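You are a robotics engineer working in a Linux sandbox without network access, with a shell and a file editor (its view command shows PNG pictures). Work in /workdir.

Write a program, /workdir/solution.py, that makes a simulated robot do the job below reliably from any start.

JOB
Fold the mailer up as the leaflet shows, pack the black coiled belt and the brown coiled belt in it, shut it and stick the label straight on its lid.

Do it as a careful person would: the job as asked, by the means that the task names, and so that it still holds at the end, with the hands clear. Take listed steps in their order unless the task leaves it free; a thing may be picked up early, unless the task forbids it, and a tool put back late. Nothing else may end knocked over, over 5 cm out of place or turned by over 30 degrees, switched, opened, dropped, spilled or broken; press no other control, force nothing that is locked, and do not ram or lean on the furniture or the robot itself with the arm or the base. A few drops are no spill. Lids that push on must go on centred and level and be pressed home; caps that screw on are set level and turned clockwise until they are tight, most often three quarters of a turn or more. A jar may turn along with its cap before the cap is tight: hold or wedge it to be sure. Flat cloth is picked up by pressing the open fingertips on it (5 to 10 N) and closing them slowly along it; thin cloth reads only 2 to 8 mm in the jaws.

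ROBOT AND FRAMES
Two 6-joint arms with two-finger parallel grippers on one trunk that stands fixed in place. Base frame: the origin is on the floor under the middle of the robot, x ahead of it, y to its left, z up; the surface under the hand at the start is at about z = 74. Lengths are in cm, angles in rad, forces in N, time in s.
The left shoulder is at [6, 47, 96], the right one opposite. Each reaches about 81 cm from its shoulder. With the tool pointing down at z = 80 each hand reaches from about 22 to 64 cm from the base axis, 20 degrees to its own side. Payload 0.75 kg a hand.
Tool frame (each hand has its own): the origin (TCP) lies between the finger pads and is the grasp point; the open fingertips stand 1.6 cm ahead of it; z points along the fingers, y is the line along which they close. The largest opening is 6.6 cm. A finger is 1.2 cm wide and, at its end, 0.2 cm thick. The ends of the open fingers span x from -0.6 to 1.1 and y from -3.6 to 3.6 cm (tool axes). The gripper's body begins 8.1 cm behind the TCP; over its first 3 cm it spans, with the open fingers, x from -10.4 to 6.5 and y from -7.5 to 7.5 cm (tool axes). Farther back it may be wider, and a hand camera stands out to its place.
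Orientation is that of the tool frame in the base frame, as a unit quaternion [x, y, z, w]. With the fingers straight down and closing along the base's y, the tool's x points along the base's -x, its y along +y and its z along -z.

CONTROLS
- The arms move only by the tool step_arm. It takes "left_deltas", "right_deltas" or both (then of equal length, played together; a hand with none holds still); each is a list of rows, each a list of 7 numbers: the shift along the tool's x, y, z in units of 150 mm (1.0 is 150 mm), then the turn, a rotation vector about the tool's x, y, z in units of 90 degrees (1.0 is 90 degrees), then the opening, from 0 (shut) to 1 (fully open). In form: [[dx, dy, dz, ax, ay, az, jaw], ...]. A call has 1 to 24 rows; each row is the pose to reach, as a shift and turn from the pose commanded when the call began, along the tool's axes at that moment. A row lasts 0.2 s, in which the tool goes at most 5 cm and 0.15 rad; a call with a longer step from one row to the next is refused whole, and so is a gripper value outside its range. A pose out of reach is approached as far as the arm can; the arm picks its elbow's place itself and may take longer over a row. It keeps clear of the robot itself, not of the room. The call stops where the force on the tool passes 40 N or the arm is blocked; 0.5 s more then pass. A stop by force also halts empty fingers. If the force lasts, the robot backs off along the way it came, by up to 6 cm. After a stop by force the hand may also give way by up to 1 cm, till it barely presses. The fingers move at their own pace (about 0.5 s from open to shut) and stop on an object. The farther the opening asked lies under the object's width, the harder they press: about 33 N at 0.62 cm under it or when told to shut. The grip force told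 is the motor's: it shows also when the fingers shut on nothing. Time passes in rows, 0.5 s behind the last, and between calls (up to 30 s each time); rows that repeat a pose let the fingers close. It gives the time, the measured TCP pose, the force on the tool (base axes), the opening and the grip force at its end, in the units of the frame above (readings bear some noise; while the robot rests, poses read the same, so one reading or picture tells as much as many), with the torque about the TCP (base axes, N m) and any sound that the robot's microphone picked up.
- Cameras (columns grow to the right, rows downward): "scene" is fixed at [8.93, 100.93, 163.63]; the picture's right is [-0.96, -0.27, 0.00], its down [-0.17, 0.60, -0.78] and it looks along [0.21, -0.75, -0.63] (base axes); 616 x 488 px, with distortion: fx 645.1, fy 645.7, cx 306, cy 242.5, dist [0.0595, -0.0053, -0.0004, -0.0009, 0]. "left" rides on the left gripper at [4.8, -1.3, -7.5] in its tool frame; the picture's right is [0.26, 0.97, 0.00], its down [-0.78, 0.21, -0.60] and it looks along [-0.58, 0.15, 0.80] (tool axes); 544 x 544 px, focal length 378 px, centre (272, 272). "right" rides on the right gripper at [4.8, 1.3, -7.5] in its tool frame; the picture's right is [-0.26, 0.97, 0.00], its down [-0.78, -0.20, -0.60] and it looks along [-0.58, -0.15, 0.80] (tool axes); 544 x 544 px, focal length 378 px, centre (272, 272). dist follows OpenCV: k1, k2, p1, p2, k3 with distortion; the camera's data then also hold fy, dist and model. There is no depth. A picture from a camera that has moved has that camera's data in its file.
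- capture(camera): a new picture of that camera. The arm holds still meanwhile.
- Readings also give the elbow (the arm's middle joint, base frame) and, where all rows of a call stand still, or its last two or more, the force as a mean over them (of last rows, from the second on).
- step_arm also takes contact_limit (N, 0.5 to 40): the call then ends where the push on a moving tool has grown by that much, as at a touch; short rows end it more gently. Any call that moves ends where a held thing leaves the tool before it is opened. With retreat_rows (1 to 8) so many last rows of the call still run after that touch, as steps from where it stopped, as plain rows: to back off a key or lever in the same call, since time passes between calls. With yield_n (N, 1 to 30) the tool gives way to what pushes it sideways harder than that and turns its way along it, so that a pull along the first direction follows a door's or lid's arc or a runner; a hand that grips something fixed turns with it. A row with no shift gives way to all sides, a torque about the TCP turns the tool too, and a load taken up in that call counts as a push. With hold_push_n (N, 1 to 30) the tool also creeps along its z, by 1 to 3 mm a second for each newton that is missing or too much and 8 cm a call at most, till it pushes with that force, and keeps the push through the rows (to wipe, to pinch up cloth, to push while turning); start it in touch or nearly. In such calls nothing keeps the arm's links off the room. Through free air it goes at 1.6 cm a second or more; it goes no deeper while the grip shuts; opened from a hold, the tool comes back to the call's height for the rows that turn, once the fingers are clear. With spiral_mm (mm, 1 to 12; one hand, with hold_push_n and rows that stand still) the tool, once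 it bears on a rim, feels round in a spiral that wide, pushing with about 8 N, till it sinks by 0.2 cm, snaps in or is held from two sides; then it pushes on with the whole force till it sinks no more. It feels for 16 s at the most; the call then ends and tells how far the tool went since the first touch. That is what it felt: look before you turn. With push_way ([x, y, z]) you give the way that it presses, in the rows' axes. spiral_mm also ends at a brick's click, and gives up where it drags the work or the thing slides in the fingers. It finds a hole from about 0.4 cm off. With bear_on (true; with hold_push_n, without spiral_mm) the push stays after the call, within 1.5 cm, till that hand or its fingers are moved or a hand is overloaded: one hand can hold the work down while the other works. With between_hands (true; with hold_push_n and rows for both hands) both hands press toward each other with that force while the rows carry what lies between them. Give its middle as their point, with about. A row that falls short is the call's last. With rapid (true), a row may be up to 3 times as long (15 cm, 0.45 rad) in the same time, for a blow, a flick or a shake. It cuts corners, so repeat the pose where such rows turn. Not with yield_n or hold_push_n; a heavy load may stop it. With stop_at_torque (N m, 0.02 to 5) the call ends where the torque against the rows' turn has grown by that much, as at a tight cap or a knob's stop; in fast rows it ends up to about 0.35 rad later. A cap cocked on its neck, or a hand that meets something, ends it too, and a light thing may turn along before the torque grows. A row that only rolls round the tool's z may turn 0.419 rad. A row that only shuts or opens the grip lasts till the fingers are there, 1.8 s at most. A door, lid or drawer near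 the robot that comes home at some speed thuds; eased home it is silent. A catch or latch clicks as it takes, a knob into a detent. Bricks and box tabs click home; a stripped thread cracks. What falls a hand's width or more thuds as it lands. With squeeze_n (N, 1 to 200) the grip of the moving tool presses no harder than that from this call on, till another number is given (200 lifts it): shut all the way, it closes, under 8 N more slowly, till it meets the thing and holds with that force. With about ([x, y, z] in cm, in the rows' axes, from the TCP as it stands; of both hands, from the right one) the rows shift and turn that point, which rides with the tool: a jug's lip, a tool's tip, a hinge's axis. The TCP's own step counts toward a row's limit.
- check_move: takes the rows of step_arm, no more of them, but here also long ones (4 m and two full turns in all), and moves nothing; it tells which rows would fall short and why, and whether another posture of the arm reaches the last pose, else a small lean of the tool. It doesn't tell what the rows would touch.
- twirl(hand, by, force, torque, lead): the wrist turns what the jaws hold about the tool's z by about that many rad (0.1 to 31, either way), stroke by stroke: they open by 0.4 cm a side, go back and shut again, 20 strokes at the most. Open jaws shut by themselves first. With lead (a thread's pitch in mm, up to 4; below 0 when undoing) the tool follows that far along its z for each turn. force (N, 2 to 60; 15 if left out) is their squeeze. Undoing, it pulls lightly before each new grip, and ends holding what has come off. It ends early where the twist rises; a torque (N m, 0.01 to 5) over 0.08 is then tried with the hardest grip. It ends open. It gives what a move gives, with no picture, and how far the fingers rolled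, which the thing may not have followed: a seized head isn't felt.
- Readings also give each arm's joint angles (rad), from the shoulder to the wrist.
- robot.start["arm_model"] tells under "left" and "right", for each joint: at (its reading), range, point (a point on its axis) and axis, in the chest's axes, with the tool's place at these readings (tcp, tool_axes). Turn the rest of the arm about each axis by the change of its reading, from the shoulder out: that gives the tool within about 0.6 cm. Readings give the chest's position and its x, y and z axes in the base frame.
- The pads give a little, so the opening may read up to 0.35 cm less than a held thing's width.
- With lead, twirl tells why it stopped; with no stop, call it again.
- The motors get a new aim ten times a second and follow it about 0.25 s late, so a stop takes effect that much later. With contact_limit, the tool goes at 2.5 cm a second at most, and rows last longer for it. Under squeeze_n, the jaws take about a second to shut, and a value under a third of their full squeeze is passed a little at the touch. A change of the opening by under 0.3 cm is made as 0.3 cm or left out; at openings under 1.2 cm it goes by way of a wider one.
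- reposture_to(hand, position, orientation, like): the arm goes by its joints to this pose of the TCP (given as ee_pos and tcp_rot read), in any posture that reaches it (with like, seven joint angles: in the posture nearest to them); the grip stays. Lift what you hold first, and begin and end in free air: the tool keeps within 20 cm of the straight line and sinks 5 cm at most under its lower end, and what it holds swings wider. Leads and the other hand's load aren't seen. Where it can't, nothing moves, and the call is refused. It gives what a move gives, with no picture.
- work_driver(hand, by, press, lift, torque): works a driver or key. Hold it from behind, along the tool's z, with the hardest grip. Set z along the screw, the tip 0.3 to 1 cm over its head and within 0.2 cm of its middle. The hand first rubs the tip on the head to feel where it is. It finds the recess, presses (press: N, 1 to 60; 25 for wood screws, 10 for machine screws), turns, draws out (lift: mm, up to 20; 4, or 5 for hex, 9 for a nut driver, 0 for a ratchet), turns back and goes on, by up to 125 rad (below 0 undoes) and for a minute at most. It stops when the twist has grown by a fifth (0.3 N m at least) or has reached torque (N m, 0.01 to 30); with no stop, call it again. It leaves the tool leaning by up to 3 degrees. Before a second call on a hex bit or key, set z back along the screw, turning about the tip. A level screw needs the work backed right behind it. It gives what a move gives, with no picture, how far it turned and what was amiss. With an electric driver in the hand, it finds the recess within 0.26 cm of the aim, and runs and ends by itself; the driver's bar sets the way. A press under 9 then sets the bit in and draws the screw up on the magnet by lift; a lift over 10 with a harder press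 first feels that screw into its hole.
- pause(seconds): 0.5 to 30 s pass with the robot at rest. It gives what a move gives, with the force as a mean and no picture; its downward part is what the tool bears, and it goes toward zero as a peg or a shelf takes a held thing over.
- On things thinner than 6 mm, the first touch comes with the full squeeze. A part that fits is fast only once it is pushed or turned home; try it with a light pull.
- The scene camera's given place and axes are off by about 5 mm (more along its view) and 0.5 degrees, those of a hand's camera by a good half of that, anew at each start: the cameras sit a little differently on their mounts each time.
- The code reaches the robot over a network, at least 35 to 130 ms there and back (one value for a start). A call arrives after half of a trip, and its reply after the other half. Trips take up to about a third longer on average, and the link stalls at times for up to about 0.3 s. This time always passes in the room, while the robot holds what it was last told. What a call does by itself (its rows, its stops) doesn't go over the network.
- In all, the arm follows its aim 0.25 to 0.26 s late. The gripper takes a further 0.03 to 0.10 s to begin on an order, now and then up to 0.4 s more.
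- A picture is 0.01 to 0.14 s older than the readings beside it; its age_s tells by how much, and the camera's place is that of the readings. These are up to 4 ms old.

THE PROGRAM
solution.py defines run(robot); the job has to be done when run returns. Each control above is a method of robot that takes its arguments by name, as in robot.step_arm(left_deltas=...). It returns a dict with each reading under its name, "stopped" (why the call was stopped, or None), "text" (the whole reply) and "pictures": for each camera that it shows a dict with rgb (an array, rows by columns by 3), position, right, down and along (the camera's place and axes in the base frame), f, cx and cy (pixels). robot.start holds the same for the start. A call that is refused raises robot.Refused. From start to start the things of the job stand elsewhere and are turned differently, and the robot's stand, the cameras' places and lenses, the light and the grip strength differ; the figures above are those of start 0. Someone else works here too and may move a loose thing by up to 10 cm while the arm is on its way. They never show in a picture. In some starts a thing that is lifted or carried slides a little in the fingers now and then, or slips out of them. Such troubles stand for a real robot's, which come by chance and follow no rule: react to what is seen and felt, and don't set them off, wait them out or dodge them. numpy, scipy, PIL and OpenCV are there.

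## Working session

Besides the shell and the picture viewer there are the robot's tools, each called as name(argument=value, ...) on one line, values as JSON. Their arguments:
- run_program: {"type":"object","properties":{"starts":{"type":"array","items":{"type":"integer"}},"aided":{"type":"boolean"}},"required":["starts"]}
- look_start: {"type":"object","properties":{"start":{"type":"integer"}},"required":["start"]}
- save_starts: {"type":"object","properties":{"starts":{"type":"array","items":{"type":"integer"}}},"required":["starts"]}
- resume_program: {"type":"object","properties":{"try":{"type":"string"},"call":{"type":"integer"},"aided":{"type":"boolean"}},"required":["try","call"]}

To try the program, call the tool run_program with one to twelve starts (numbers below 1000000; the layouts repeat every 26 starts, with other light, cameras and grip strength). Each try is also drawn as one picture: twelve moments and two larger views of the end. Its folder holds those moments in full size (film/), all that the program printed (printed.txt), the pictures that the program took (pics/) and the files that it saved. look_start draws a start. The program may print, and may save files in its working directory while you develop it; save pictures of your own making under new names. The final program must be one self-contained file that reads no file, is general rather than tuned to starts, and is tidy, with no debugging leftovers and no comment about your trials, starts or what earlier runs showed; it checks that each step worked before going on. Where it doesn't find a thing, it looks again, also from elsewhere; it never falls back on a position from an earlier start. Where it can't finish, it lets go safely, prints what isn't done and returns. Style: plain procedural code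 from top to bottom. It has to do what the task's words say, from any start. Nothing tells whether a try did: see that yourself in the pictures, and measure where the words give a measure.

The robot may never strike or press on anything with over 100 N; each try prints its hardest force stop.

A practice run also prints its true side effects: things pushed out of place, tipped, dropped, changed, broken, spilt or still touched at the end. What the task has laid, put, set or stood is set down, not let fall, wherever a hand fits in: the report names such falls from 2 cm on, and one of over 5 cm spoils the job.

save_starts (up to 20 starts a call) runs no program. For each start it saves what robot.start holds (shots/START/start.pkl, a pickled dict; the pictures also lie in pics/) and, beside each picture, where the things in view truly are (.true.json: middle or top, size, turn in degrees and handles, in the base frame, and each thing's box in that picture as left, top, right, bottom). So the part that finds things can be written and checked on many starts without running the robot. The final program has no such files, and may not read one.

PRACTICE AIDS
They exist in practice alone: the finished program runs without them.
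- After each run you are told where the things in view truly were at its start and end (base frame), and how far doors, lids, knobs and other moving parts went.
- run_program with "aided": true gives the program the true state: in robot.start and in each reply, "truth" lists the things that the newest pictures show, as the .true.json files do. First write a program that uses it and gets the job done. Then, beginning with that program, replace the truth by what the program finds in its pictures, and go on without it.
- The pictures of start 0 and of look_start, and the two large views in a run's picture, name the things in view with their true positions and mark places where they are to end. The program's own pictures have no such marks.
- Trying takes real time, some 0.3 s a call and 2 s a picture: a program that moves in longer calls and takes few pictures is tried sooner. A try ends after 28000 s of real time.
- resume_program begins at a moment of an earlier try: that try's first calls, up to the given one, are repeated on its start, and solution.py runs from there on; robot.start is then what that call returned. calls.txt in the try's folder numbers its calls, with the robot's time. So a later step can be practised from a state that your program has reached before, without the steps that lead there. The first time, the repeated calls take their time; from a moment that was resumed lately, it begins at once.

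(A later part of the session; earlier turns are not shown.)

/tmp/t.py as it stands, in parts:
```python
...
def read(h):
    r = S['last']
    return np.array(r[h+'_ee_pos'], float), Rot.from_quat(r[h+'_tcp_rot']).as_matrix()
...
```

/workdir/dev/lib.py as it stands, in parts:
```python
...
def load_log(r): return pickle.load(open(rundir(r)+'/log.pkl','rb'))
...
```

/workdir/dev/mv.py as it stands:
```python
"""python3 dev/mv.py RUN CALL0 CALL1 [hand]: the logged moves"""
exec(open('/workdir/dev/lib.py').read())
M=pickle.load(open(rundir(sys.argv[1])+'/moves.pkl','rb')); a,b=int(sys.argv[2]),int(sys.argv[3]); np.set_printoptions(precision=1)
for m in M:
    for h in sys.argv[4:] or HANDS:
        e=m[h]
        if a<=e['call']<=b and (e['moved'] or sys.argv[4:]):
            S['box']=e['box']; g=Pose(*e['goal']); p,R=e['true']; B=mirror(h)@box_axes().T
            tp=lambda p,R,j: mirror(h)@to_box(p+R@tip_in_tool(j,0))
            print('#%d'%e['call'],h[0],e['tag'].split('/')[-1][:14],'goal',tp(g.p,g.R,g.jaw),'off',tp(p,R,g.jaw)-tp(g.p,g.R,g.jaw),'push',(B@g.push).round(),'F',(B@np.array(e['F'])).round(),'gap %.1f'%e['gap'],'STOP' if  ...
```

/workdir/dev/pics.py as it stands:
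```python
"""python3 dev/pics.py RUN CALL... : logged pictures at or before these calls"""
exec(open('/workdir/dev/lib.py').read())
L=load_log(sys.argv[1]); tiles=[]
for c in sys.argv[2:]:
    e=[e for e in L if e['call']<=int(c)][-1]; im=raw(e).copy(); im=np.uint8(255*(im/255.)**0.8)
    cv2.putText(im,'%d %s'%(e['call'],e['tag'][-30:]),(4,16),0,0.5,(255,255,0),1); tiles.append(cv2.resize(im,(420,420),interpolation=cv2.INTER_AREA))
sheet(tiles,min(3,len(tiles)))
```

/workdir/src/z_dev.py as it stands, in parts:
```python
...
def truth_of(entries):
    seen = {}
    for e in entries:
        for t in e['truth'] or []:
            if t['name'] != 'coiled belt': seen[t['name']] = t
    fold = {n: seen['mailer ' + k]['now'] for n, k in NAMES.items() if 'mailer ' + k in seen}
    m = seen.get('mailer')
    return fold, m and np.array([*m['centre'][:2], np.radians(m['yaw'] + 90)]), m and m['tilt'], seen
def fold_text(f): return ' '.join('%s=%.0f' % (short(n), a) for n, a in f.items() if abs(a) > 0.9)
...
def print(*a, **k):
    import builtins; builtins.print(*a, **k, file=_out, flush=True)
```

View /workdir/tmp/s.png

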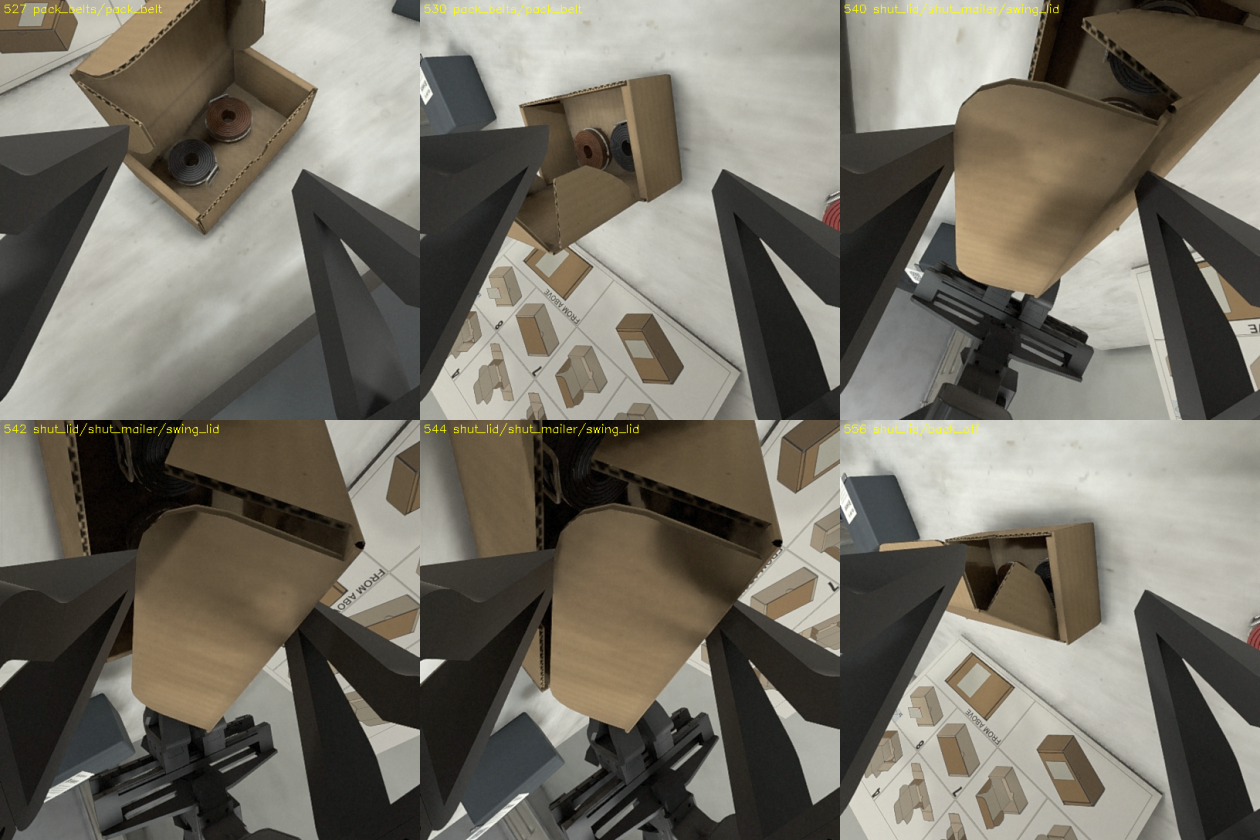

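```bash
cd /workdir; grep -l "lid=9[0-9]" runs/*/printed.txt; for r in $(grep -l "lid=9[0-9]" runs/*/printed.txt | head -2); do echo $r; cut -c1-220 $r | head -20; done
```

```text
(no output)
```

```bash
cd /workdir; ls -d runs/05* runs/06* | tr '\n' ' '; echo; for r in runs/05[5-9]* runs/06*; do echo "$r: $(grep -c . $r/printed.txt) $(grep -i 'lid' $r/printed.txt | tail -1 | cut -c1-150)"; done
```

```text
runs/050_start20 runs/051_start20 runs/052_start20 runs/053_start20 runs/054_start20 runs/055_start20 runs/056_start20 runs/057_start20 runs/058_start20 runs/059_start20 runs/060_start20 runs/061_start20 runs/062_start20 runs/063_start20 runs/064_start20 runs/065_start20 runs/066_start20 runs/067_start20 runs/068_start20 runs/069_start20 
runs/055_start20: 14 
runs/056_start20: 10 
runs/057_start20: 20 side t=567 (-0.0 -0.4 0.1 y0 t0) front=91 back=89 lid=-1 lfe=90 lw=1 lo=90 lt=82 li=98 rfe=82 rbe=87
runs/058_start20: 17 side t=555 (-0.1 -0.2 0.1 y0 t0) front=91 back=89 lid=-1 lfe=90 lw=1 lo=90 lt=82 li=98 rfe=82 rbe=87
runs/059_start20: 17 side t=559 (-0.1 -0.2 0.1 y0 t0) front=91 back=89 lid=-1 lfe=90 lw=1 lo=90 lt=83 li=98 rfe=82 rbe=87
runs/060_start20: 18 eased t=547 (0.2 -0.1 0.1 y0 t0) front=89 back=89 lid=-1 lfe=90 lw=1 lo=90 lt=83 li=98 rfe=85 ri=30
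runs/061_start20: 21 eased t=566 (0.1 -0.3 0.1 y0 t0) front=89 back=89 lid=-1 lfe=90 lbe=90 lw=1 lo=90 lt=83 li=98 rfe=85 rt=12 ri=17
runs/062_start20: 24 side t=591 (0.0 0.0 0.2 y0 t0) front=89 lid=-1 lfe=90 lbe=90 lw=1 lo=90 lt=82 li=99 rfe=89 rbe=89 ro=90 rt=95 ri=84
runs/063_start20: 25 pressed t=713 (-10.0 0.0 2.1 y2 t22) front=90 back=90 lid=11 tuck=140 lfe=89 lbe=90 lw=86 lt=80 li=99 rw=24 ro=90 rt=94
runs/064_start20: 23 later t=748 (0.0 0.0 0.1 y0 t0) front=89 back=91 lid=86 tuck=93 li=98 rw=99 ro=90 rt=94 ri=86
runs/065_start20: 5 {'mailer': {'name': 'mailer', 'centre': [36.5, 8.0, 74.1], 'size': [17.6, 10.3, 0.3], 'yaw': -84.0, 'tilt': 0, 'foot_top_z': [74.0, 74.3]}, 'coiled be
runs/066_start20: 8 
runs/067_start20: 8 
runs/068_start20: 10 back t=795 gap 1.6 F [ 4.08 -9.43 -4.8 ] [-1.34  2.65 15.2 ] lid 91.5 (array([-0.1 , -2.53,  6.1 ]), -2, 3, [79.9, 80.2])
runs/069_start20: 22 
```

```bash
cd /workdir; tail -14 runs/064_start20/printed.txt | cut -c1-200; awk '/^def (shut|swing|close)_?lid/,/^# ---/' runs/064_start20/solution.py | head -50; tail -16 runs/064_start20/solution.py | cut -c1-250; cat runs/065_start20/printed.txt | tail -3 | cut -c1-200
```

```text
free t=699 (0.0 0.0 0.1 y0 t0) front=90 lid=-1 tuck=66 lw=95 lo=90 lt=81 rfe=89 rbe=89 rw=99 ro=90 rt=94 ri=86
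steady [-0.24  8.29  6.44]
lid t=709 (0.0 0.0 0.1 y0 t0) front=90 back=91 lid=12 tuck=66 lw=95 lt=81 li=98 rfe=90 rw=99 ro=90 rt=94 ri=86
lid t=711 (0.0 0.0 0.1 y0 t0) front=90 back=91 lid=31 tuck=66 lw=95 lt=81 li=98 rfe=90 rw=99 ro=90 rt=94 ri=86
lid t=713 (-0.1 -0.0 0.1 y1 t0) front=90 back=91 lid=18 tuck=82 lw=95 lt=81 li=98 rw=99 ro=90 rt=94
lid t=717 (-0.1 -0.0 0.1 y1 t0) front=90 back=91 lid=30 tuck=104 lw=95 li=98 rw=99 ro=90 rt=94 ri=86
lid t=719 (-0.1 -0.0 0.1 y1 t0) front=90 back=91 lid=46 tuck=104 lw=95 li=98 rw=99 ro=90 rt=94 ri=86
  ** shut t=724 stopped in row 14 (left hand) : the held thing left the tool; the commanded pose is now the measured one
down t=724 (-1.0 0.1 0.1 y6 t0) front=89 back=91 lid=86 tuck=94 lfe=89 lw=95 lo=90 lt=81 li=98 rw=99 ro=90 rt=94 ri=86
  ** shut t=725 stopped in row 1 (left hand) : the held thing left the tool; the commanded pose is now the measured one
pressed t=725 (-1.0 0.1 0.1 y6 t0) front=89 lid=86 tuck=93 lfe=89 lw=95 lo=90 lt=81 li=98 rw=99 ro=90 rt=94
shut t=727 (-1.0 0.2 0.1 y6 t0) front=89 back=91 lid=86 tuck=93 lfe=89 lw=95 lt=81 li=98 rw=99 ro=90 rt=94 ri=86
later t=748 (0.0 0.0 0.1 y0 t0) front=89 back=91 lid=86 tuck=93 li=98 rw=99 ro=90 rt=94 ri=86
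STATE s4 at time 747.8
def shut_lid(h, y=3.5):
    def closing(fold):
        lean = min(0, 90 - fold['lid'] - fold['tuck'] / 2)
        back = spot(h, 'lid', [19.2, y, -0.05], fold)
        jaw = 1.0
        if fold['lid'] > 42:
            way = back - spot(h, 'tuck', [23.4, y, -0.05], fold)
            lean = -np.degrees(np.arctan2(way[2], way[0]))
            jaw = np.linalg.norm(way) / GAP
        return at(h, back, pitched(X, lean, 1, 18), jaw, 1)

    def pressing(fold):
        back = spot(h, 'lid', [19.2, y, -0.05], fold)
        return at(h, back, pitched(X, np.interp(fold['lid'], [68, 82], [-25, 0]), 1, 18), np.interp(fold['lid'], [68, 82], [0.45, 0.75]), 1)
    rest = S['fold']['tuck']
    start = closing({'lid': -7, 'tuck': rest})
    travel(h, raised(start, 6))
    S['moving'] = ('lid', 'tuck')
    move(**{h: start})
    S['fold']['lid'] = -7
    for fold in ({'lid': 20}, {'lid': 40}, {'lid': 48, 'tuck': rest + 5}, {'lid': 53, 'tuck': 116}, {'lid': 68, 'tuck': 110}):
        bend(h, 'lid', [{'tuck': rest, **fold}], closing, step=0.8)
        angles('lid', (h, 'scene'))
    bend(h, 'lid', [{'lid': 90, 'tuck': 90}], pressing, step=0.8)
    angles('down', (h, 'scene'))
    move(step=0.5, **{h: S[h]['goal']._replace(push=-12 * Z)})
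    angles('pressed', (h, 'scene'))
    lift_off(h)
    S['moving'] = ()
import pickle, time
from scipy.spatial import cKDTree
np.set_printoptions(precision=2, suppress=True, linewidth=160)
LOG, MOVES, WARNED = [], [], set()
NAMES = {'front': 'front wall', 'back': 'back wall', 'lid': 'lid', 'tuck': 'tuck flap'}
for _h in HANDS:
    NAMES.update({_h + ' ' + a: _h + ' ' + b for a, b in (('front ear', 'front ear'), ('back ear', 'back ear'), ('wing', 'lid wing'), ('outer', 'outer wall'), ('top', 'wall top'), ('inner', 'inner wall'))})
def dry(): return 'DRY' in globals()
def warn(kind, who, *rest):
    if (kind, who, S.get('tag')) not in WARNED: print('  !!', kind, S.get('tag'), who, *rest)
    WARNED.add((kind, who, S.get('tag')))
def keep(view, reply):
    if reply.get('truth'): S['truth'] = reply['truth']
    LOG.append(dict(name=view['name'], rgb=reply['pictures'][view['name']]['rgb'], view={k: v for k, v in view.items() if k not in ('rgb', 'grey', 'warm')}, fold=dict(S['fold']),
                    truth=reply.get('truth'), box=np.array(S.get('box', [0, 0, 0])), tag=S.get('tag'), t=S['reply']['time_s'], hands={h: (*true_pose(h), S['reply'][h+'_finger_gap']/GAP) for h in HANDS}))
def note(reply):
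    MOVES.append({h: dict(sent=S[h]['sent'], read=read_pose(h), F=reply[h+'_contact_force'], T=reply[h+'_torque'], goal=tuple(S[h]['goal']), true=true_pose(h), stopped=reply['stopped'] or any('out of reach' in k for k in reply), way=S[h]['way'].copy(), tag=S.get('tag')) for h in HANDS})
    if reply.get('truth'): S['truth'] = reply['truth']
    for k in reply:
        if k not in S['robot'].start and not any(w in k for w in ('mean force', 'joints allow', 'truth', 'stops so far')):
            if 'reach' in k: warn('REACH', k[:5], str(reply[k])[:120], 't=%.0f' % reply['time_s'])
    for i, o in enumerate(sorted(out, reverse=True)[:5]): print('  !! OPT', d['tag'], i, '%.1f' % o[0], '%g, %g, leaning(%d, %d, %d)' % o[1:6], o[6])
OPT = ()
def foot(h, tag):
    if dry() or not S.get('truth'): return
    look(h); o, t, n = [now(h + ' ' + k) for k in ('outer', 'top', 'inner')]
    a = np.radians([o, o + t, o + t + n]); y = 8.82 + np.cumsum([5.91, 0.67, 6.0] * np.cos(a)); z = 0.14 + np.cumsum([5.91, 0.67, 6.0] * np.sin(a))
    print(tag, 't=%.0f' % S['reply']['time_s'], o, t, n, 'foot %.2f %.2f' % (y[2], z[2]), 'gap', S['reply'][h + '_finger_gap'], S['reply'][h + '_grasp_force'], 'tip', tip(h), 'F', force(h))
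def run(robot):
    begin(robot)
    load_state('/workdir/runs/063_start20/s1.pkl'); h='right'
    move(left=S['left']['goal']._replace(push=-20*Z))
    S['tag']='wing'; fold_wing(h); angles('wing',('scene',h),take=True); save_state('s2')
    S['tag']='swap'; move(right=at(h,[-6,24,16],leaning(-10,30,35))); slide('left',np.array([37,7,0.0])); angles('slid',('scene',),take=True); let_go('left',0.5,7); travel('left',at('left',[-4,24,16],leaning(0,30,35))); grip_side_wall('right')
    S['tag']='wing2'; fold_wing('left'); angles('wing',('scene','left'),take=True); let_go('right',0.5,7); save_state('s3')
    S['tag']='shut'; travel('left',at('left',[0,18,22],leaning(0,20,0))); travel('right',at('right',[-4,16,14],leaning(-10,38,0))); angles('free',('scene','left','right'),take=True); steady_box('right'); shut_lid('left'); angles('shut',('scene','left
    dump()
[ 28.92 -26.08  84.97] 0.50119900755853
[ 32.58 -23.08  84.92] 0.44551142008421163
{'mailer': {'name': 'mailer', 'centre': [36.5, 8.0, 74.1], 'size': [17.6, 10.3, 0.3], 'yaw': -84.0, 'tilt': 0, 'foot_top_z': [74.0, 74.3]}, 'coiled belt': {'name': 'coiled belt', 'centre': [61.7, 25.5
```

```bash
cd /workdir; python3 dev/mv.py 074_start22 355 364 right;  python3 dev/mv.py 074_start22 280 289 left; python3 dev/mv.py 074_start2 423 432 right; python3 - <<'E'
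exec(open('/workdir/dev/lib.py').read())
for r,cs in (('074_start22',(279,354,368)),('074_start2',(339,422))):
  L=load_log(r)
  for c in cs: print(c,fold_text(truth_of([e for e in L if e.get('group')==c])[0]))
E
python3 dev/pics.py 074_start22 352 354 366
```

```text
#355 r travel goal [-1.3 18.4  9.5] off [-0.  -0.1 -0. ] push [0. 0. 0.] F [ 2. -1.  1.] gap 6.6 
#356 r travel goal [-1.  18.2  7.1] off [-0.1 -0.   0.1] push [0. 0. 0.] F [ 7. -4. -3.] gap 6.6 
#357 r roll_side_wall goal [-1.   7.8  2.6] off [ 0.4 -0.2  0.6] push [0. 0. 0.] F [ 10. -10.  -1.] gap 2.7 
#358 r roll_side_wall goal [-1.   8.   2.5] off [ 0.3 -0.3  0.7] push [0. 0. 0.] F [ 9. -9. -1.] gap 2.4 
#359 r roll_side_wall goal [-1.   8.5  3. ] off [ 0.2 -0.4  0.5] push [0. 0. 0.] F [ 10. -10.  -2.] gap 1.5 
#360 r roll_side_wall goal [-1.   8.5  3. ] off [ 0.2 -0.3  0.4] push [0. 0. 0.] F [ 9. -9. -4.] gap 1.5 
#361 r roll_side_wall goal [-1.   8.5  2. ] off [ 0.1 -0.4  0.9] push [  0.   0. -10.] F [-2.  2. 18.] gap 1.6 
#362 r roll_side_wall goal [-1.   8.5  2. ] off [ 0.3 -0.7  1.1] push [0. 0. 0.] F [-1. -1. -0.] gap 2.7 
#363 r let_go goal [-2.   8.5  8.9] off [ 0.  -0.2  0.2] push [0. 0. 0.] F [ 1. -1. -4.] gap 2.7 
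#364 r travel goal [-7.1  7.6 22.6] off [-0.1  0.1 -0. ] push [0. 0. 0.] F [ 3. -6. -1.] gap 6.6 
#280 l travel goal [-1.2 18.5  8.9] off [-0.  -0.1  0. ] push [0. 0. 0.] F [ 2. -0. -0.] gap 6.6 
#281 l travel goal [-1.  18.2  7.1] off [-0.2  0.   0. ] push [0. 0. 0.] F [ 4. -3. -1.] gap 6.6 
#282 l roll_side_wall goal [-1.   7.8  2.6] off [ 0.1 -0.1  0.4] push [0. 0. 0.] F [ 1. -2.  4.] gap 2.9 
#283 l roll_side_wall goal [-1.   8.   2.5] off [ 0.  -0.3  0.4] push [0. 0. 0.] F [ 1. -2.  3.] gap 2.5 
#284 l roll_side_wall goal [-1.   8.5  3. ] off [-0.  -0.1  0.2] push [0. 0. 0.] F [ 5. -6. -6.] gap 0.8 
#285 l roll_side_wall goal [-1.   8.5  3. ] off [-0.  -0.1  0.2] push [0. 0. 0.] F [ 4. -5. -6.] gap 0.9 
#286 l roll_side_wall goal [-1.   8.5  2. ] off [-0.  -0.1  0.2] push [  0.   0. -10.] F [ 1. -1. 15.] gap 0.9 
#287 l roll_side_wall goal [-1.   8.5  2. ] off [ 0.3 -0.   0.1] push [0. 0. 0.] F [ 1. -2. -3.] gap 2.7 
#288 l let_go goal [-2.   8.5  8.9] off [ 0.  -0.1 -0. ] push [0. 0. 0.] F [ 1. -1. -4.] gap 2.7 
#289 l travel goal [-7.4  5.9 22.8] off [ 0.   0.2 -0.2] push [0. 0. 0.] F [ 3. -4. -1.] gap 6.6 
#423 r travel goal [-1.2 18.9  9.1] off [-0.1  0.1 -0.3] push [0. 0. 0.] F [ 6. -4. -2.] gap 6.5 
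#424 r travel goal [-1.  18.4  7.1] off [-0.1  0.1 -0.3] push [0. 0. 0.] F [ 8. -7. -2.] gap 6.5 
#425 r roll_side_wall goal [-1.   7.8  2.6] off [ 0.2 -0.1  0.2] push [0. 0. 0.] F [ 11. -10.  -0.] gap 2.9 
#426 r roll_side_wall goal [-1.   8.   2.5] off [ 0.  -0.1  0.1] push [0. 0. 0.] F [ 11. -12.  -3.] gap 2.5 
#427 r roll_side_wall goal [-1.   8.5  3. ] off [-0.1 -0.1 -0.3] push [0. 0. 0.] F [ 12. -15.  -3.] gap 0.8 
#428 r roll_side_wall goal [-1.   8.5  3. ] off [-0.1 -0.1 -0.3] push [0. 0. 0.] F [ 11. -12.  -3.] gap 0.8 
#429 r roll_side_wall goal [-1.   8.5  2. ] off [-0.2 -0.1 -0.3] push [  0.   0. -10.] F [-1. -0. 12.] gap 0.9 
#430 r roll_side_wall goal [-1.   8.5  2. ] off [ 0.1  0.1 -0.4] push [0. 0. 0.] F [ 1. -1. -4.] gap 2.7 
#431 r let_go goal [-2.   8.5  8.9] off [ 0.1 -0.1 -0.4] push [0. 0. 0.] F [ 1. -2. -5.] gap 2.7 
#432 r travel goal [-7.4  7.5 22.5] off [-0.1  0.  -0.6] push [0. 0. 0.] F [ 5. -8. -1.] gap 6.5 
279 front=84 back=84 lid=1 lfe=82 lbe=86 lw=2 li=15 rbe=-6
354 front=89 back=89 lfe=89 lbe=89 lw=1 lo=90 lt=87 li=94 rfe=85 rw=-1 ri=15
368 front=89 back=89 lfe=90 lbe=90 lw=1 lo=90 lt=89 li=91 rfe=86 rw=-1 rt=58
339 front=82 back=84 lid=1 lfe=83 lbe=88 lw=2 li=20 rbe=-5
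422 front=88 back=89 lfe=90 lbe=90 lw=1 lo=90 lt=85 li=96 rfe=84 rw=-1 ri=12
```

View /workdir/tmp/s.png

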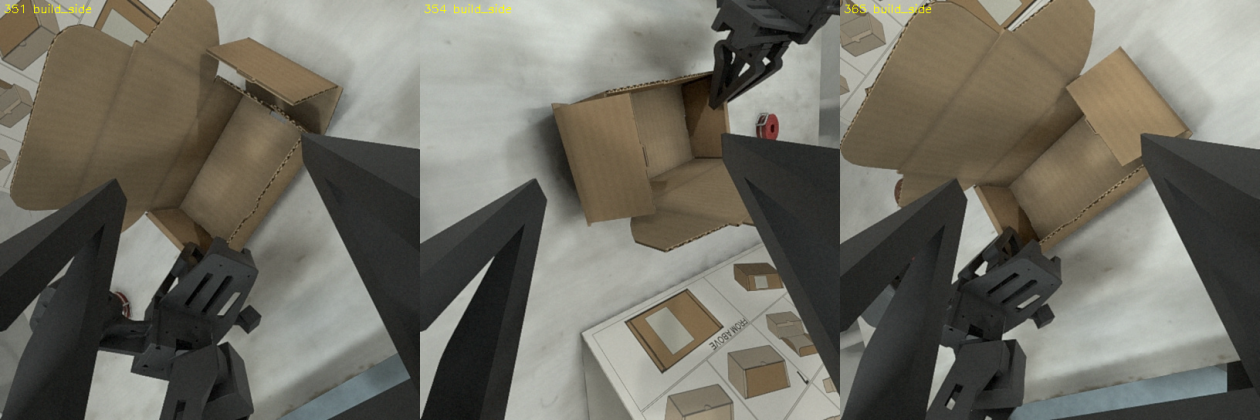

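```bash
cd /workdir; ls; wc -l src/*.py dev/*.py; cat src/a_core.py
```

```text
build.sh
dev
pics
runs
shots
solution.py
src
start0
tmp
   346 src/a_core.py
   208 src/b_vision.py
   222 src/c_setup.py
   206 src/d_room.py
    13 src/e_track.py
   228 src/f_hold.py
   258 src/g_fold.py
   133 src/h_pack.py
   118 src/i_shut.py
    85 src/y_main.py
   124 src/z_dev.py
    18 dev/aid.py
    58 dev/base0.py
    12 dev/crop.py
    54 dev/dry.py
    12 dev/drysum.py
    16 dev/e1.py
    23 dev/e10.py
    12 dev/e11.py
     9 dev/e12.py
    12 dev/e13.py
     8 dev/e14.py
    10 dev/e15.py
     9 dev/e16.py
    20 dev/e17.py
    25 dev/e18.py
    13 dev/e19.py
    38 dev/e2.py
    20 dev/e3.py
    16 dev/e4.py
    17 dev/e5.py
    28 dev/e6.py
    16 dev/e7.py
     4 dev/e8.py
    28 dev/e9.py
     4 dev/ed.py
     7 dev/f1.py
    18 dev/fing.py
    38 dev/fing2.py
    71 dev/fit0.py
    22 dev/fit1.py
    26 dev/fit2.py
    35 dev/fit3.py
    10 dev/foot.py
     5 dev/full.py
    15 dev/geo.py
    24 dev/kfit.py
    21 dev/kfit2.py
    19 dev/kfit3.py
    25 dev/kfit4.py
    23 dev/kin.py
    22 dev/lib.py
    16 dev/maps.py
    18 dev/mkdry.py
    10 dev/mv.py
    31 dev/over.py
     7 dev/pics.py
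    28 dev/rect.py
    15 dev/s1.py
    29 dev/s2.py
    22 dev/search.py
    14 dev/sheet.py
    13 dev/tips.py
    28 dev/top.py
  3035 total
"""Fold a roll-end mailer, pack two coiled belts in it, shut it and label it.

Lengths are in cm.  The box frame has its origin on the table under the middle of the
mailer's floor, X towards the lid, Y to the left and Z up.
"""
import copy
import re
from collections import namedtuple

import cv2
import numpy as np
from scipy.ndimage import distance_transform_edt, map_coordinates
from scipy.optimize import least_squares
from scipy.spatial import cKDTree
from scipy.spatial.transform import Rotation

HANDS = ('left', 'right')
SIDE = {'left': 1, 'right': -1}
OTHER = {'left': 'right', 'right': 'left'}
TABLE = 74.0
X, Y, Z = np.eye(3)
S = {}
# A hand's true place and axes, its opening, and the force that it is to exert (base frame).
Pose = namedtuple('Pose', 'p R jaw push', defaults=[np.zeros(3)])


class Trouble(Exception):
    """A step did not work out."""


# ---------------------------------------------------------------- geometry

def unit(v):
    v = np.asarray(v, float)
    return v / np.linalg.norm(v)


def rot(axis, a):
    c, s = np.cos(a), np.sin(a)
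    return np.array([[[1, 0, 0], [0, c, -s], [0, s, c]],
                     [[c, 0, s], [0, 1, 0], [-s, 0, c]],
                     [[c, -s, 0], [s, c, 0], [0, 0, 1]]][axis], float)


def turn(v):
    return cv2.Rodrigues(np.asarray(v, float))[0]


def turn_of(R):
    return Rotation.from_matrix(R).as_rotvec()


def frame(z, y):
    """Tool axes with the fingers along z that close as nearly along y as can be."""
    z = unit(z)
    y = unit(np.asarray(y, float) - z * np.dot(y, z))
    return np.column_stack([np.cross(y, z), y, z])


def wrap(a):
    return (a + np.pi) % (2 * np.pi) - np.pi


def sin(deg):
    return np.sin(np.radians(deg))


def cos(deg):
    return np.cos(np.radians(deg))


DOWN = frame([0, 0, -1], [0, 1, 0])

# ---------------------------------------------------------------- arm model

UPPER, FORE, WRIST, KINK = 30.594, 30.0, 19.97, 0.1974
STIFFNESS = 100 * np.array([95, 300, 300, 70, 80, 80.0])
GAP = 6.59
TIP_X, TIP_Z = 0.31, 1.65


def shoulder(h):
    return np.array([6.0, 47.0 * SIDE[h], 96.0])


def forward(h, q):
    """TCP and tool axes at these joint angles."""
    waist = rot(2, q[0])
    fore = waist @ rot(1, q[1] + q[2])
    R = fore @ rot(2, q[3]) @ rot(1, q[4]) @ rot(2, q[5])
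    upper = waist @ rot(1, q[1] + KINK)
    return shoulder(h) + UPPER * upper[:, 2] + FORE * fore[:, 2] + WRIST * R[:, 2], R


def inverse(h, p, R):
    """Joint angles (first axis) for a pose or an array of poses, elbow up and wrist bent forward."""
    x, y, z = np.moveaxis(p - WRIST * R[..., 2] - shoulder(h), -1, 0)
    d = np.clip(np.sqrt(x * x + y * y + z * z), 1, UPPER + FORE - 1e-3)
    q0 = np.arctan2(y, x)
    q1 = np.arctan2(np.hypot(x, y), z) - KINK - np.arccos((UPPER ** 2 + d * d - FORE ** 2) / (2 * UPPER * d))
    q2 = np.pi + KINK - np.arccos((UPPER ** 2 + FORE ** 2 - d * d) / (2 * UPPER * FORE))
    E = np.moveaxis(np.broadcast_to(R, (*x.shape, 3, 3)), (-2, -1), (0, 1))
    out, side = np.cos(q0) * E[0] + np.sin(q0) * E[1], np.cos(q0) * E[1] - np.sin(q0) * E[0]
    under, along = np.cos(q1 + q2) * out - np.sin(q1 + q2) * E[2], np.sin(q1 + q2) * out + np.cos(q1 + q2) * E[2]
    return np.array([q0, q1, q2, np.arctan2(side[2], under[2]), np.arccos(np.clip(along[2], -1, 1)),
                     np.arctan2(along[1], -along[0])])


def slack(h, p, R):
    """How far a pose lies inside what the arm does well; below 0 it lies outside."""
    q = inverse(h, p, R)
    reach = np.linalg.norm(p - WRIST * R[..., 2] - shoulder(h), axis=-1)
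    return np.min([(59.6 - reach) / 10, 1.15 - q[1], 2.95 - q[2], 2.6 - abs(q[3]), q[4] - 0.15, 2.1 - q[4],
                   2.95 - abs(q[5])], 0)


def joint_error(cal, q):
    """True joint angles minus their readings."""
    e = cal[:6].copy()
    e[1] += cal[12] * (np.sin(q[1] + KINK) - 0.7)
    e[2] += cal[13] * (np.sin(q[1] + q[2]) - 0.9)
    return e


def read_pose(h):
    r = S['reply']
    return np.array(r[h + '_ee_pos'], float), Rotation.from_quat(r[h + '_tcp_rot']).as_matrix()


def read_joints(h):
    return inverse(h, *read_pose(h))


def true_pose(h):
    """Where the hand really is, by the calibrated model."""
    if 'rehearsal' in S:
        return S[h]['goal'][:2]
    q = read_joints(h)
    return forward(h, q + joint_error(S[h]['cal'], q))


# ---------------------------------------------------------------- moving

def begin(robot):
    S.clear()
    S.update(robot=robot, reply=robot.start, fold=dict.fromkeys(PANELS, 0.0), white={}, belts={}, locked=set(),
             clicks=0, effort=0)
    for h in HANDS:
        S[h] = dict(cal=np.zeros(14), goal=Pose(None, None, 1.0), holds=None)
        resync(h)


def resync(h):
    """At the start and after a stop the robot aims at where the hand is."""
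    arm = S[h]
    arm.update(sent=read_pose(h), q=read_joints(h), way=np.zeros(6), goal=Pose(*true_pose(h), arm['goal'].jaw))


def command_for(h, pose):
    """What to ask for so that the hand truly gets to a pose and pushes there, for all friction and sag."""
    arm = S[h]
    q = inverse(h, pose.p, pose.R)
    q = q - joint_error(arm['cal'], q - arm['cal'][:6])
    if np.any(pose.push):
        ends = [p + TIP_Z * R[:, 2] for p, R in (forward(h, q + d) for d in 1e-4 * np.eye(7, 6))]
        q = q + (np.array(ends[:6]) - ends[6]) @ pose.push / 1e-4 / STIFFNESS
    arm['way'] = np.clip(arm['way'] + wrap(q - arm['q']) / 0.0015, -1, 1)
    arm['q'] = q
    load = np.sin(q[1] + KINK) + 0.6 * np.sin(q[1] + q[2])
    friction = np.array([2.7, 4.5 + 7 * load, 7.2, 2, 2.5, 2]) / 1000
    return forward(h, q + friction * arm['way'] - [0, (13 * load - 8.5) / 1000, 0, 0, 0, 0])


def between(a, b, t):
    return Pose(a.p + (b.p - a.p) * t, a.R @ turn(turn_of(a.R.T @ b.R) * t), a.jaw + (b.jaw - a.jaw) * t,
                a.push + (b.push - a.push) * t)


def rows_for(a, b, step):
    return max(1, int(np.ceil(max(np.linalg.norm(b.p - a.p) / step, abs(b.jaw - a.jaw) / 0.5,
                                  np.linalg.norm(b.push - a.push) / 6,
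                                  np.linalg.norm(turn_of(a.R.T @ b.R)) / min(0.11, 0.1 * step)))))


def send(paths, options):
    """Play lists of up to 24 poses, one a row.  Returns why they were cut short, if so, and the rows played."""
    commands, rows = {}, {}
    for h, path in paths.items():
        p0, R0 = S[h]['sent']
        commands[h] = [command_for(h, pose) for pose in path]
        rows[h + '_deltas'] = [[*(R0.T @ (p - p0) / 15), *(turn_of(R0.T @ R) / (np.pi / 2)),
                                float(np.clip(pose.jaw, 0, 1))] for (p, R), pose in zip(commands[h], path)]
    reply = S['reply'] = S['robot'].step_arm(**rows, **options)
    S['clicks'] += 'click' in str(reply.get('heard'))
    short = {key.split()[0]: str(reply[key]) for key in reply if 'out of reach' in key}
    cut = reply['stopped'] or ' '.join(short.values())
    row = re.search(r'row (\d+)', cut)
    played = min(int(row.group(1)), len(path)) if row else len(path)
    for h in paths:
        S[h].update(sent=commands[h][played - 1], goal=paths[h][played - 1])
    for h in HANDS:
        if reply['stopped'] or h in short:
            resync(h)
    return cut, played


def move(step=3.0, rest=0, options=None, **ways):
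    """Lead one hand or both through poses, by at most `step` cm a row, and stay for `rest` rows."""
    ways = {h: way if isinstance(way, list) else [way] for h, way in ways.items()}
    legs = max(len(way) for way in ways.values())
    ways = {h: [S[h]['goal']] + way + [way[-1]] * (legs - len(way)) for h, way in ways.items()}
    paths = {h: [] for h in ways}
    for k in range(legs):
        n = max(rows_for(way[k], way[k + 1], step) for way in ways.values())
        for h, way in ways.items():
            paths[h] += [between(way[k], way[k + 1], (i + 1) / n) for i in range(n)]
    for h, path in paths.items():
        path += [path[-1]] * rest
    if 'rehearsal' in S:
        for h, path in paths.items():
            S['rehearsal'][h] += path
            S[h]['goal'] = path[-1]
        return
    for first in range(0, len(path), 24):
        idle = {h: S[h]['goal'] for h in HANDS if h not in paths and np.any(S[h]['goal'].push)}
        cut, played = send({h: path[first:first + 24] for h, path in paths.items()}, options or {})
        if cut:
            return go_on(cut, {h: path[first + played - 1:] for h, path in paths.items()}, idle, step, options)


def go_on(cut, paths, idle, step, options):
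    """A stop takes the push off a resting hand too: put it back, and carry on if the cause is harmless."""
    stopped = S['reply']['stopped']
    overloaded = [h for h in idle if stopped and f'({h} hand)' in stopped and 'force' in stopped]
    if stopped and idle:
        move(**{h: goal._replace(push=goal.push * (0.8 if h in overloaded else 1)) for h, goal in idle.items()})
    if stopped and not overloaded and 'left the tool' not in stopped:
        raise Trouble(cut)
    if not stopped and any(rows_for(S[h]['goal'], path[0]._replace(push=np.zeros(3)), 1.5) > 1
                           for h, path in paths.items()):
        raise Trouble(cut)
    if all(len(path) > 1 for path in paths.values()):
        move(step, 0, options, **{h: path[1:] for h, path in paths.items()})


def wait(seconds):
    if 'rehearsal' not in S:
        S['reply'] = S['robot'].pause(seconds=seconds)


def gap(h):
    return S['reply'][h + '_finger_gap']


# ---------------------------------------------------------------- the box frame

def box_axes():
    return rot(2, S['box'][2])


def to_base(point):
    return np.array([*S['box'][:2], TABLE]) + box_axes() @ np.asarray(point, float)


def to_box(point):
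    return (np.asarray(point, float) - [*S['box'][:2], TABLE]) @ box_axes()


def tip_in_tool(jaw, finger):
    return np.array([TIP_X, finger * jaw * GAP / 2, TIP_Z])


def mirror(h):
    return np.diag([1.0, SIDE[h], 1.0])


def at(h, point, R, jaw=0.0, finger=0, push=(0, 0, 0)):
    """The pose that puts a fingertip (0: the middle of both) at a point of the box frame.

    All is given as for the left hand, and is mirrored for the right one.
    """
    M = mirror(h)
    R = box_axes() @ M @ R @ M
    return Pose(to_base(M @ point) - R @ tip_in_tool(jaw, SIDE[h] * finger), R, jaw, box_axes() @ M @ push)


def tip(h, finger=0):
    """Where a fingertip is now, in the terms of `at`."""
    p, R = true_pose(h)
    return mirror(h) @ to_box(p + R @ tip_in_tool(S[h]['goal'].jaw, SIDE[h] * finger))


def leaning(x, y, closing=90):
    """Tool axes of a hand whose wrist leans by so many degrees towards X and Y; it closes at an angle to X."""
    return frame([-np.tan(np.radians(x)), -np.tan(np.radians(y)), -1], [cos(closing), sin(closing), 0])


# ---------------------------------------------------------------- the mailer's panels

CARD = 0.28


def both_sides(half):
    return half + [(x, -y) for x, y in half[::-1]]


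def panel_table():
    """For each panel: its parent, a point of its crease, the way it points when flat, and its outline."""
    ear = [(5.5, 8.48), (5.5, 12.7), (5.9, 13.05), (9.25, 13.05), (10.63, 10.7), (10.78, 8.48)]
    wing = [(11.25, 7.7), (11.65, 9.2), (12.25, 10.1), (13.0, 10.9), (14.1, 11.75), (15.4, 12.55), (18.4, 12.55),
            (20.05, 7.7)]
    tuck = [(20.97, 7.2), (24.2, 7.2), (25.0, 7.0), (25.6, 6.55), (26.0, 5.9), (26.1, 5.3)]
    table = {'floor': (None, 0, Z, both_sides([(-5.15, 8.82), (5.15, 8.82)])),
             'front': ('floor', 5.15, -X, both_sides([(-11.0, 1.05), (-11.0, 8.48), (-5.15, 8.48)])),
             'back': ('floor', 5.15, X, both_sides([(5.15, 8.48), (11.06, 8.48)])),
             'lid': ('back', 11.06, X, both_sides([(11.06, 7.7), (20.97, 7.7)])),
             'tuck': ('lid', 20.97, X, both_sides(tuck))}
    for h, s in SIDE.items():
        for name, parent, crease, outline in (
                ('front ear', 'front', 8.48, [(-x, y) for x, y in ear]), ('back ear', 'back', 8.48, ear),
                ('wing', 'lid', 7.7, wing),
                ('outer', 'floor', 8.82, [(-5.25, 8.82), (-5.25, 14.73), (5.25, 14.73), (5.25, 8.82)]),
                ('top', h + ' outer', 14.73, [(-4.85, 14.73), (-4.85, 15.4), (4.85, 15.4), (4.85, 14.73)]),
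                ('inner', h + ' top', 15.4, [(-4.85, 15.4), (-4.55, 20.8), (4.55, 20.8), (4.85, 15.4)])):
            table[h + ' ' + name] = (parent, crease, s * Y, [(x, s * y) for x, y in outline])
    return table


PANELS = panel_table()


def panel_pose(name, fold):
    """The turn and shift that take a panel from where it lay flat to where the creases' angles put it."""
    parent, crease, way, _ = PANELS[name]
    if parent is None:
        return np.eye(3), np.zeros(3)
    R, t = panel_pose(parent, fold)
    hinge, bend = crease * way + CARD / 2 * Z, turn(np.radians(fold.get(name, 0)) * np.cross(way, Z))
    return R @ bend, R @ (hinge - bend @ hinge) + t


def folded(name, points, fold):
    R, t = panel_pose(name, fold)
    return np.asarray(points, float) @ R.T + t
```

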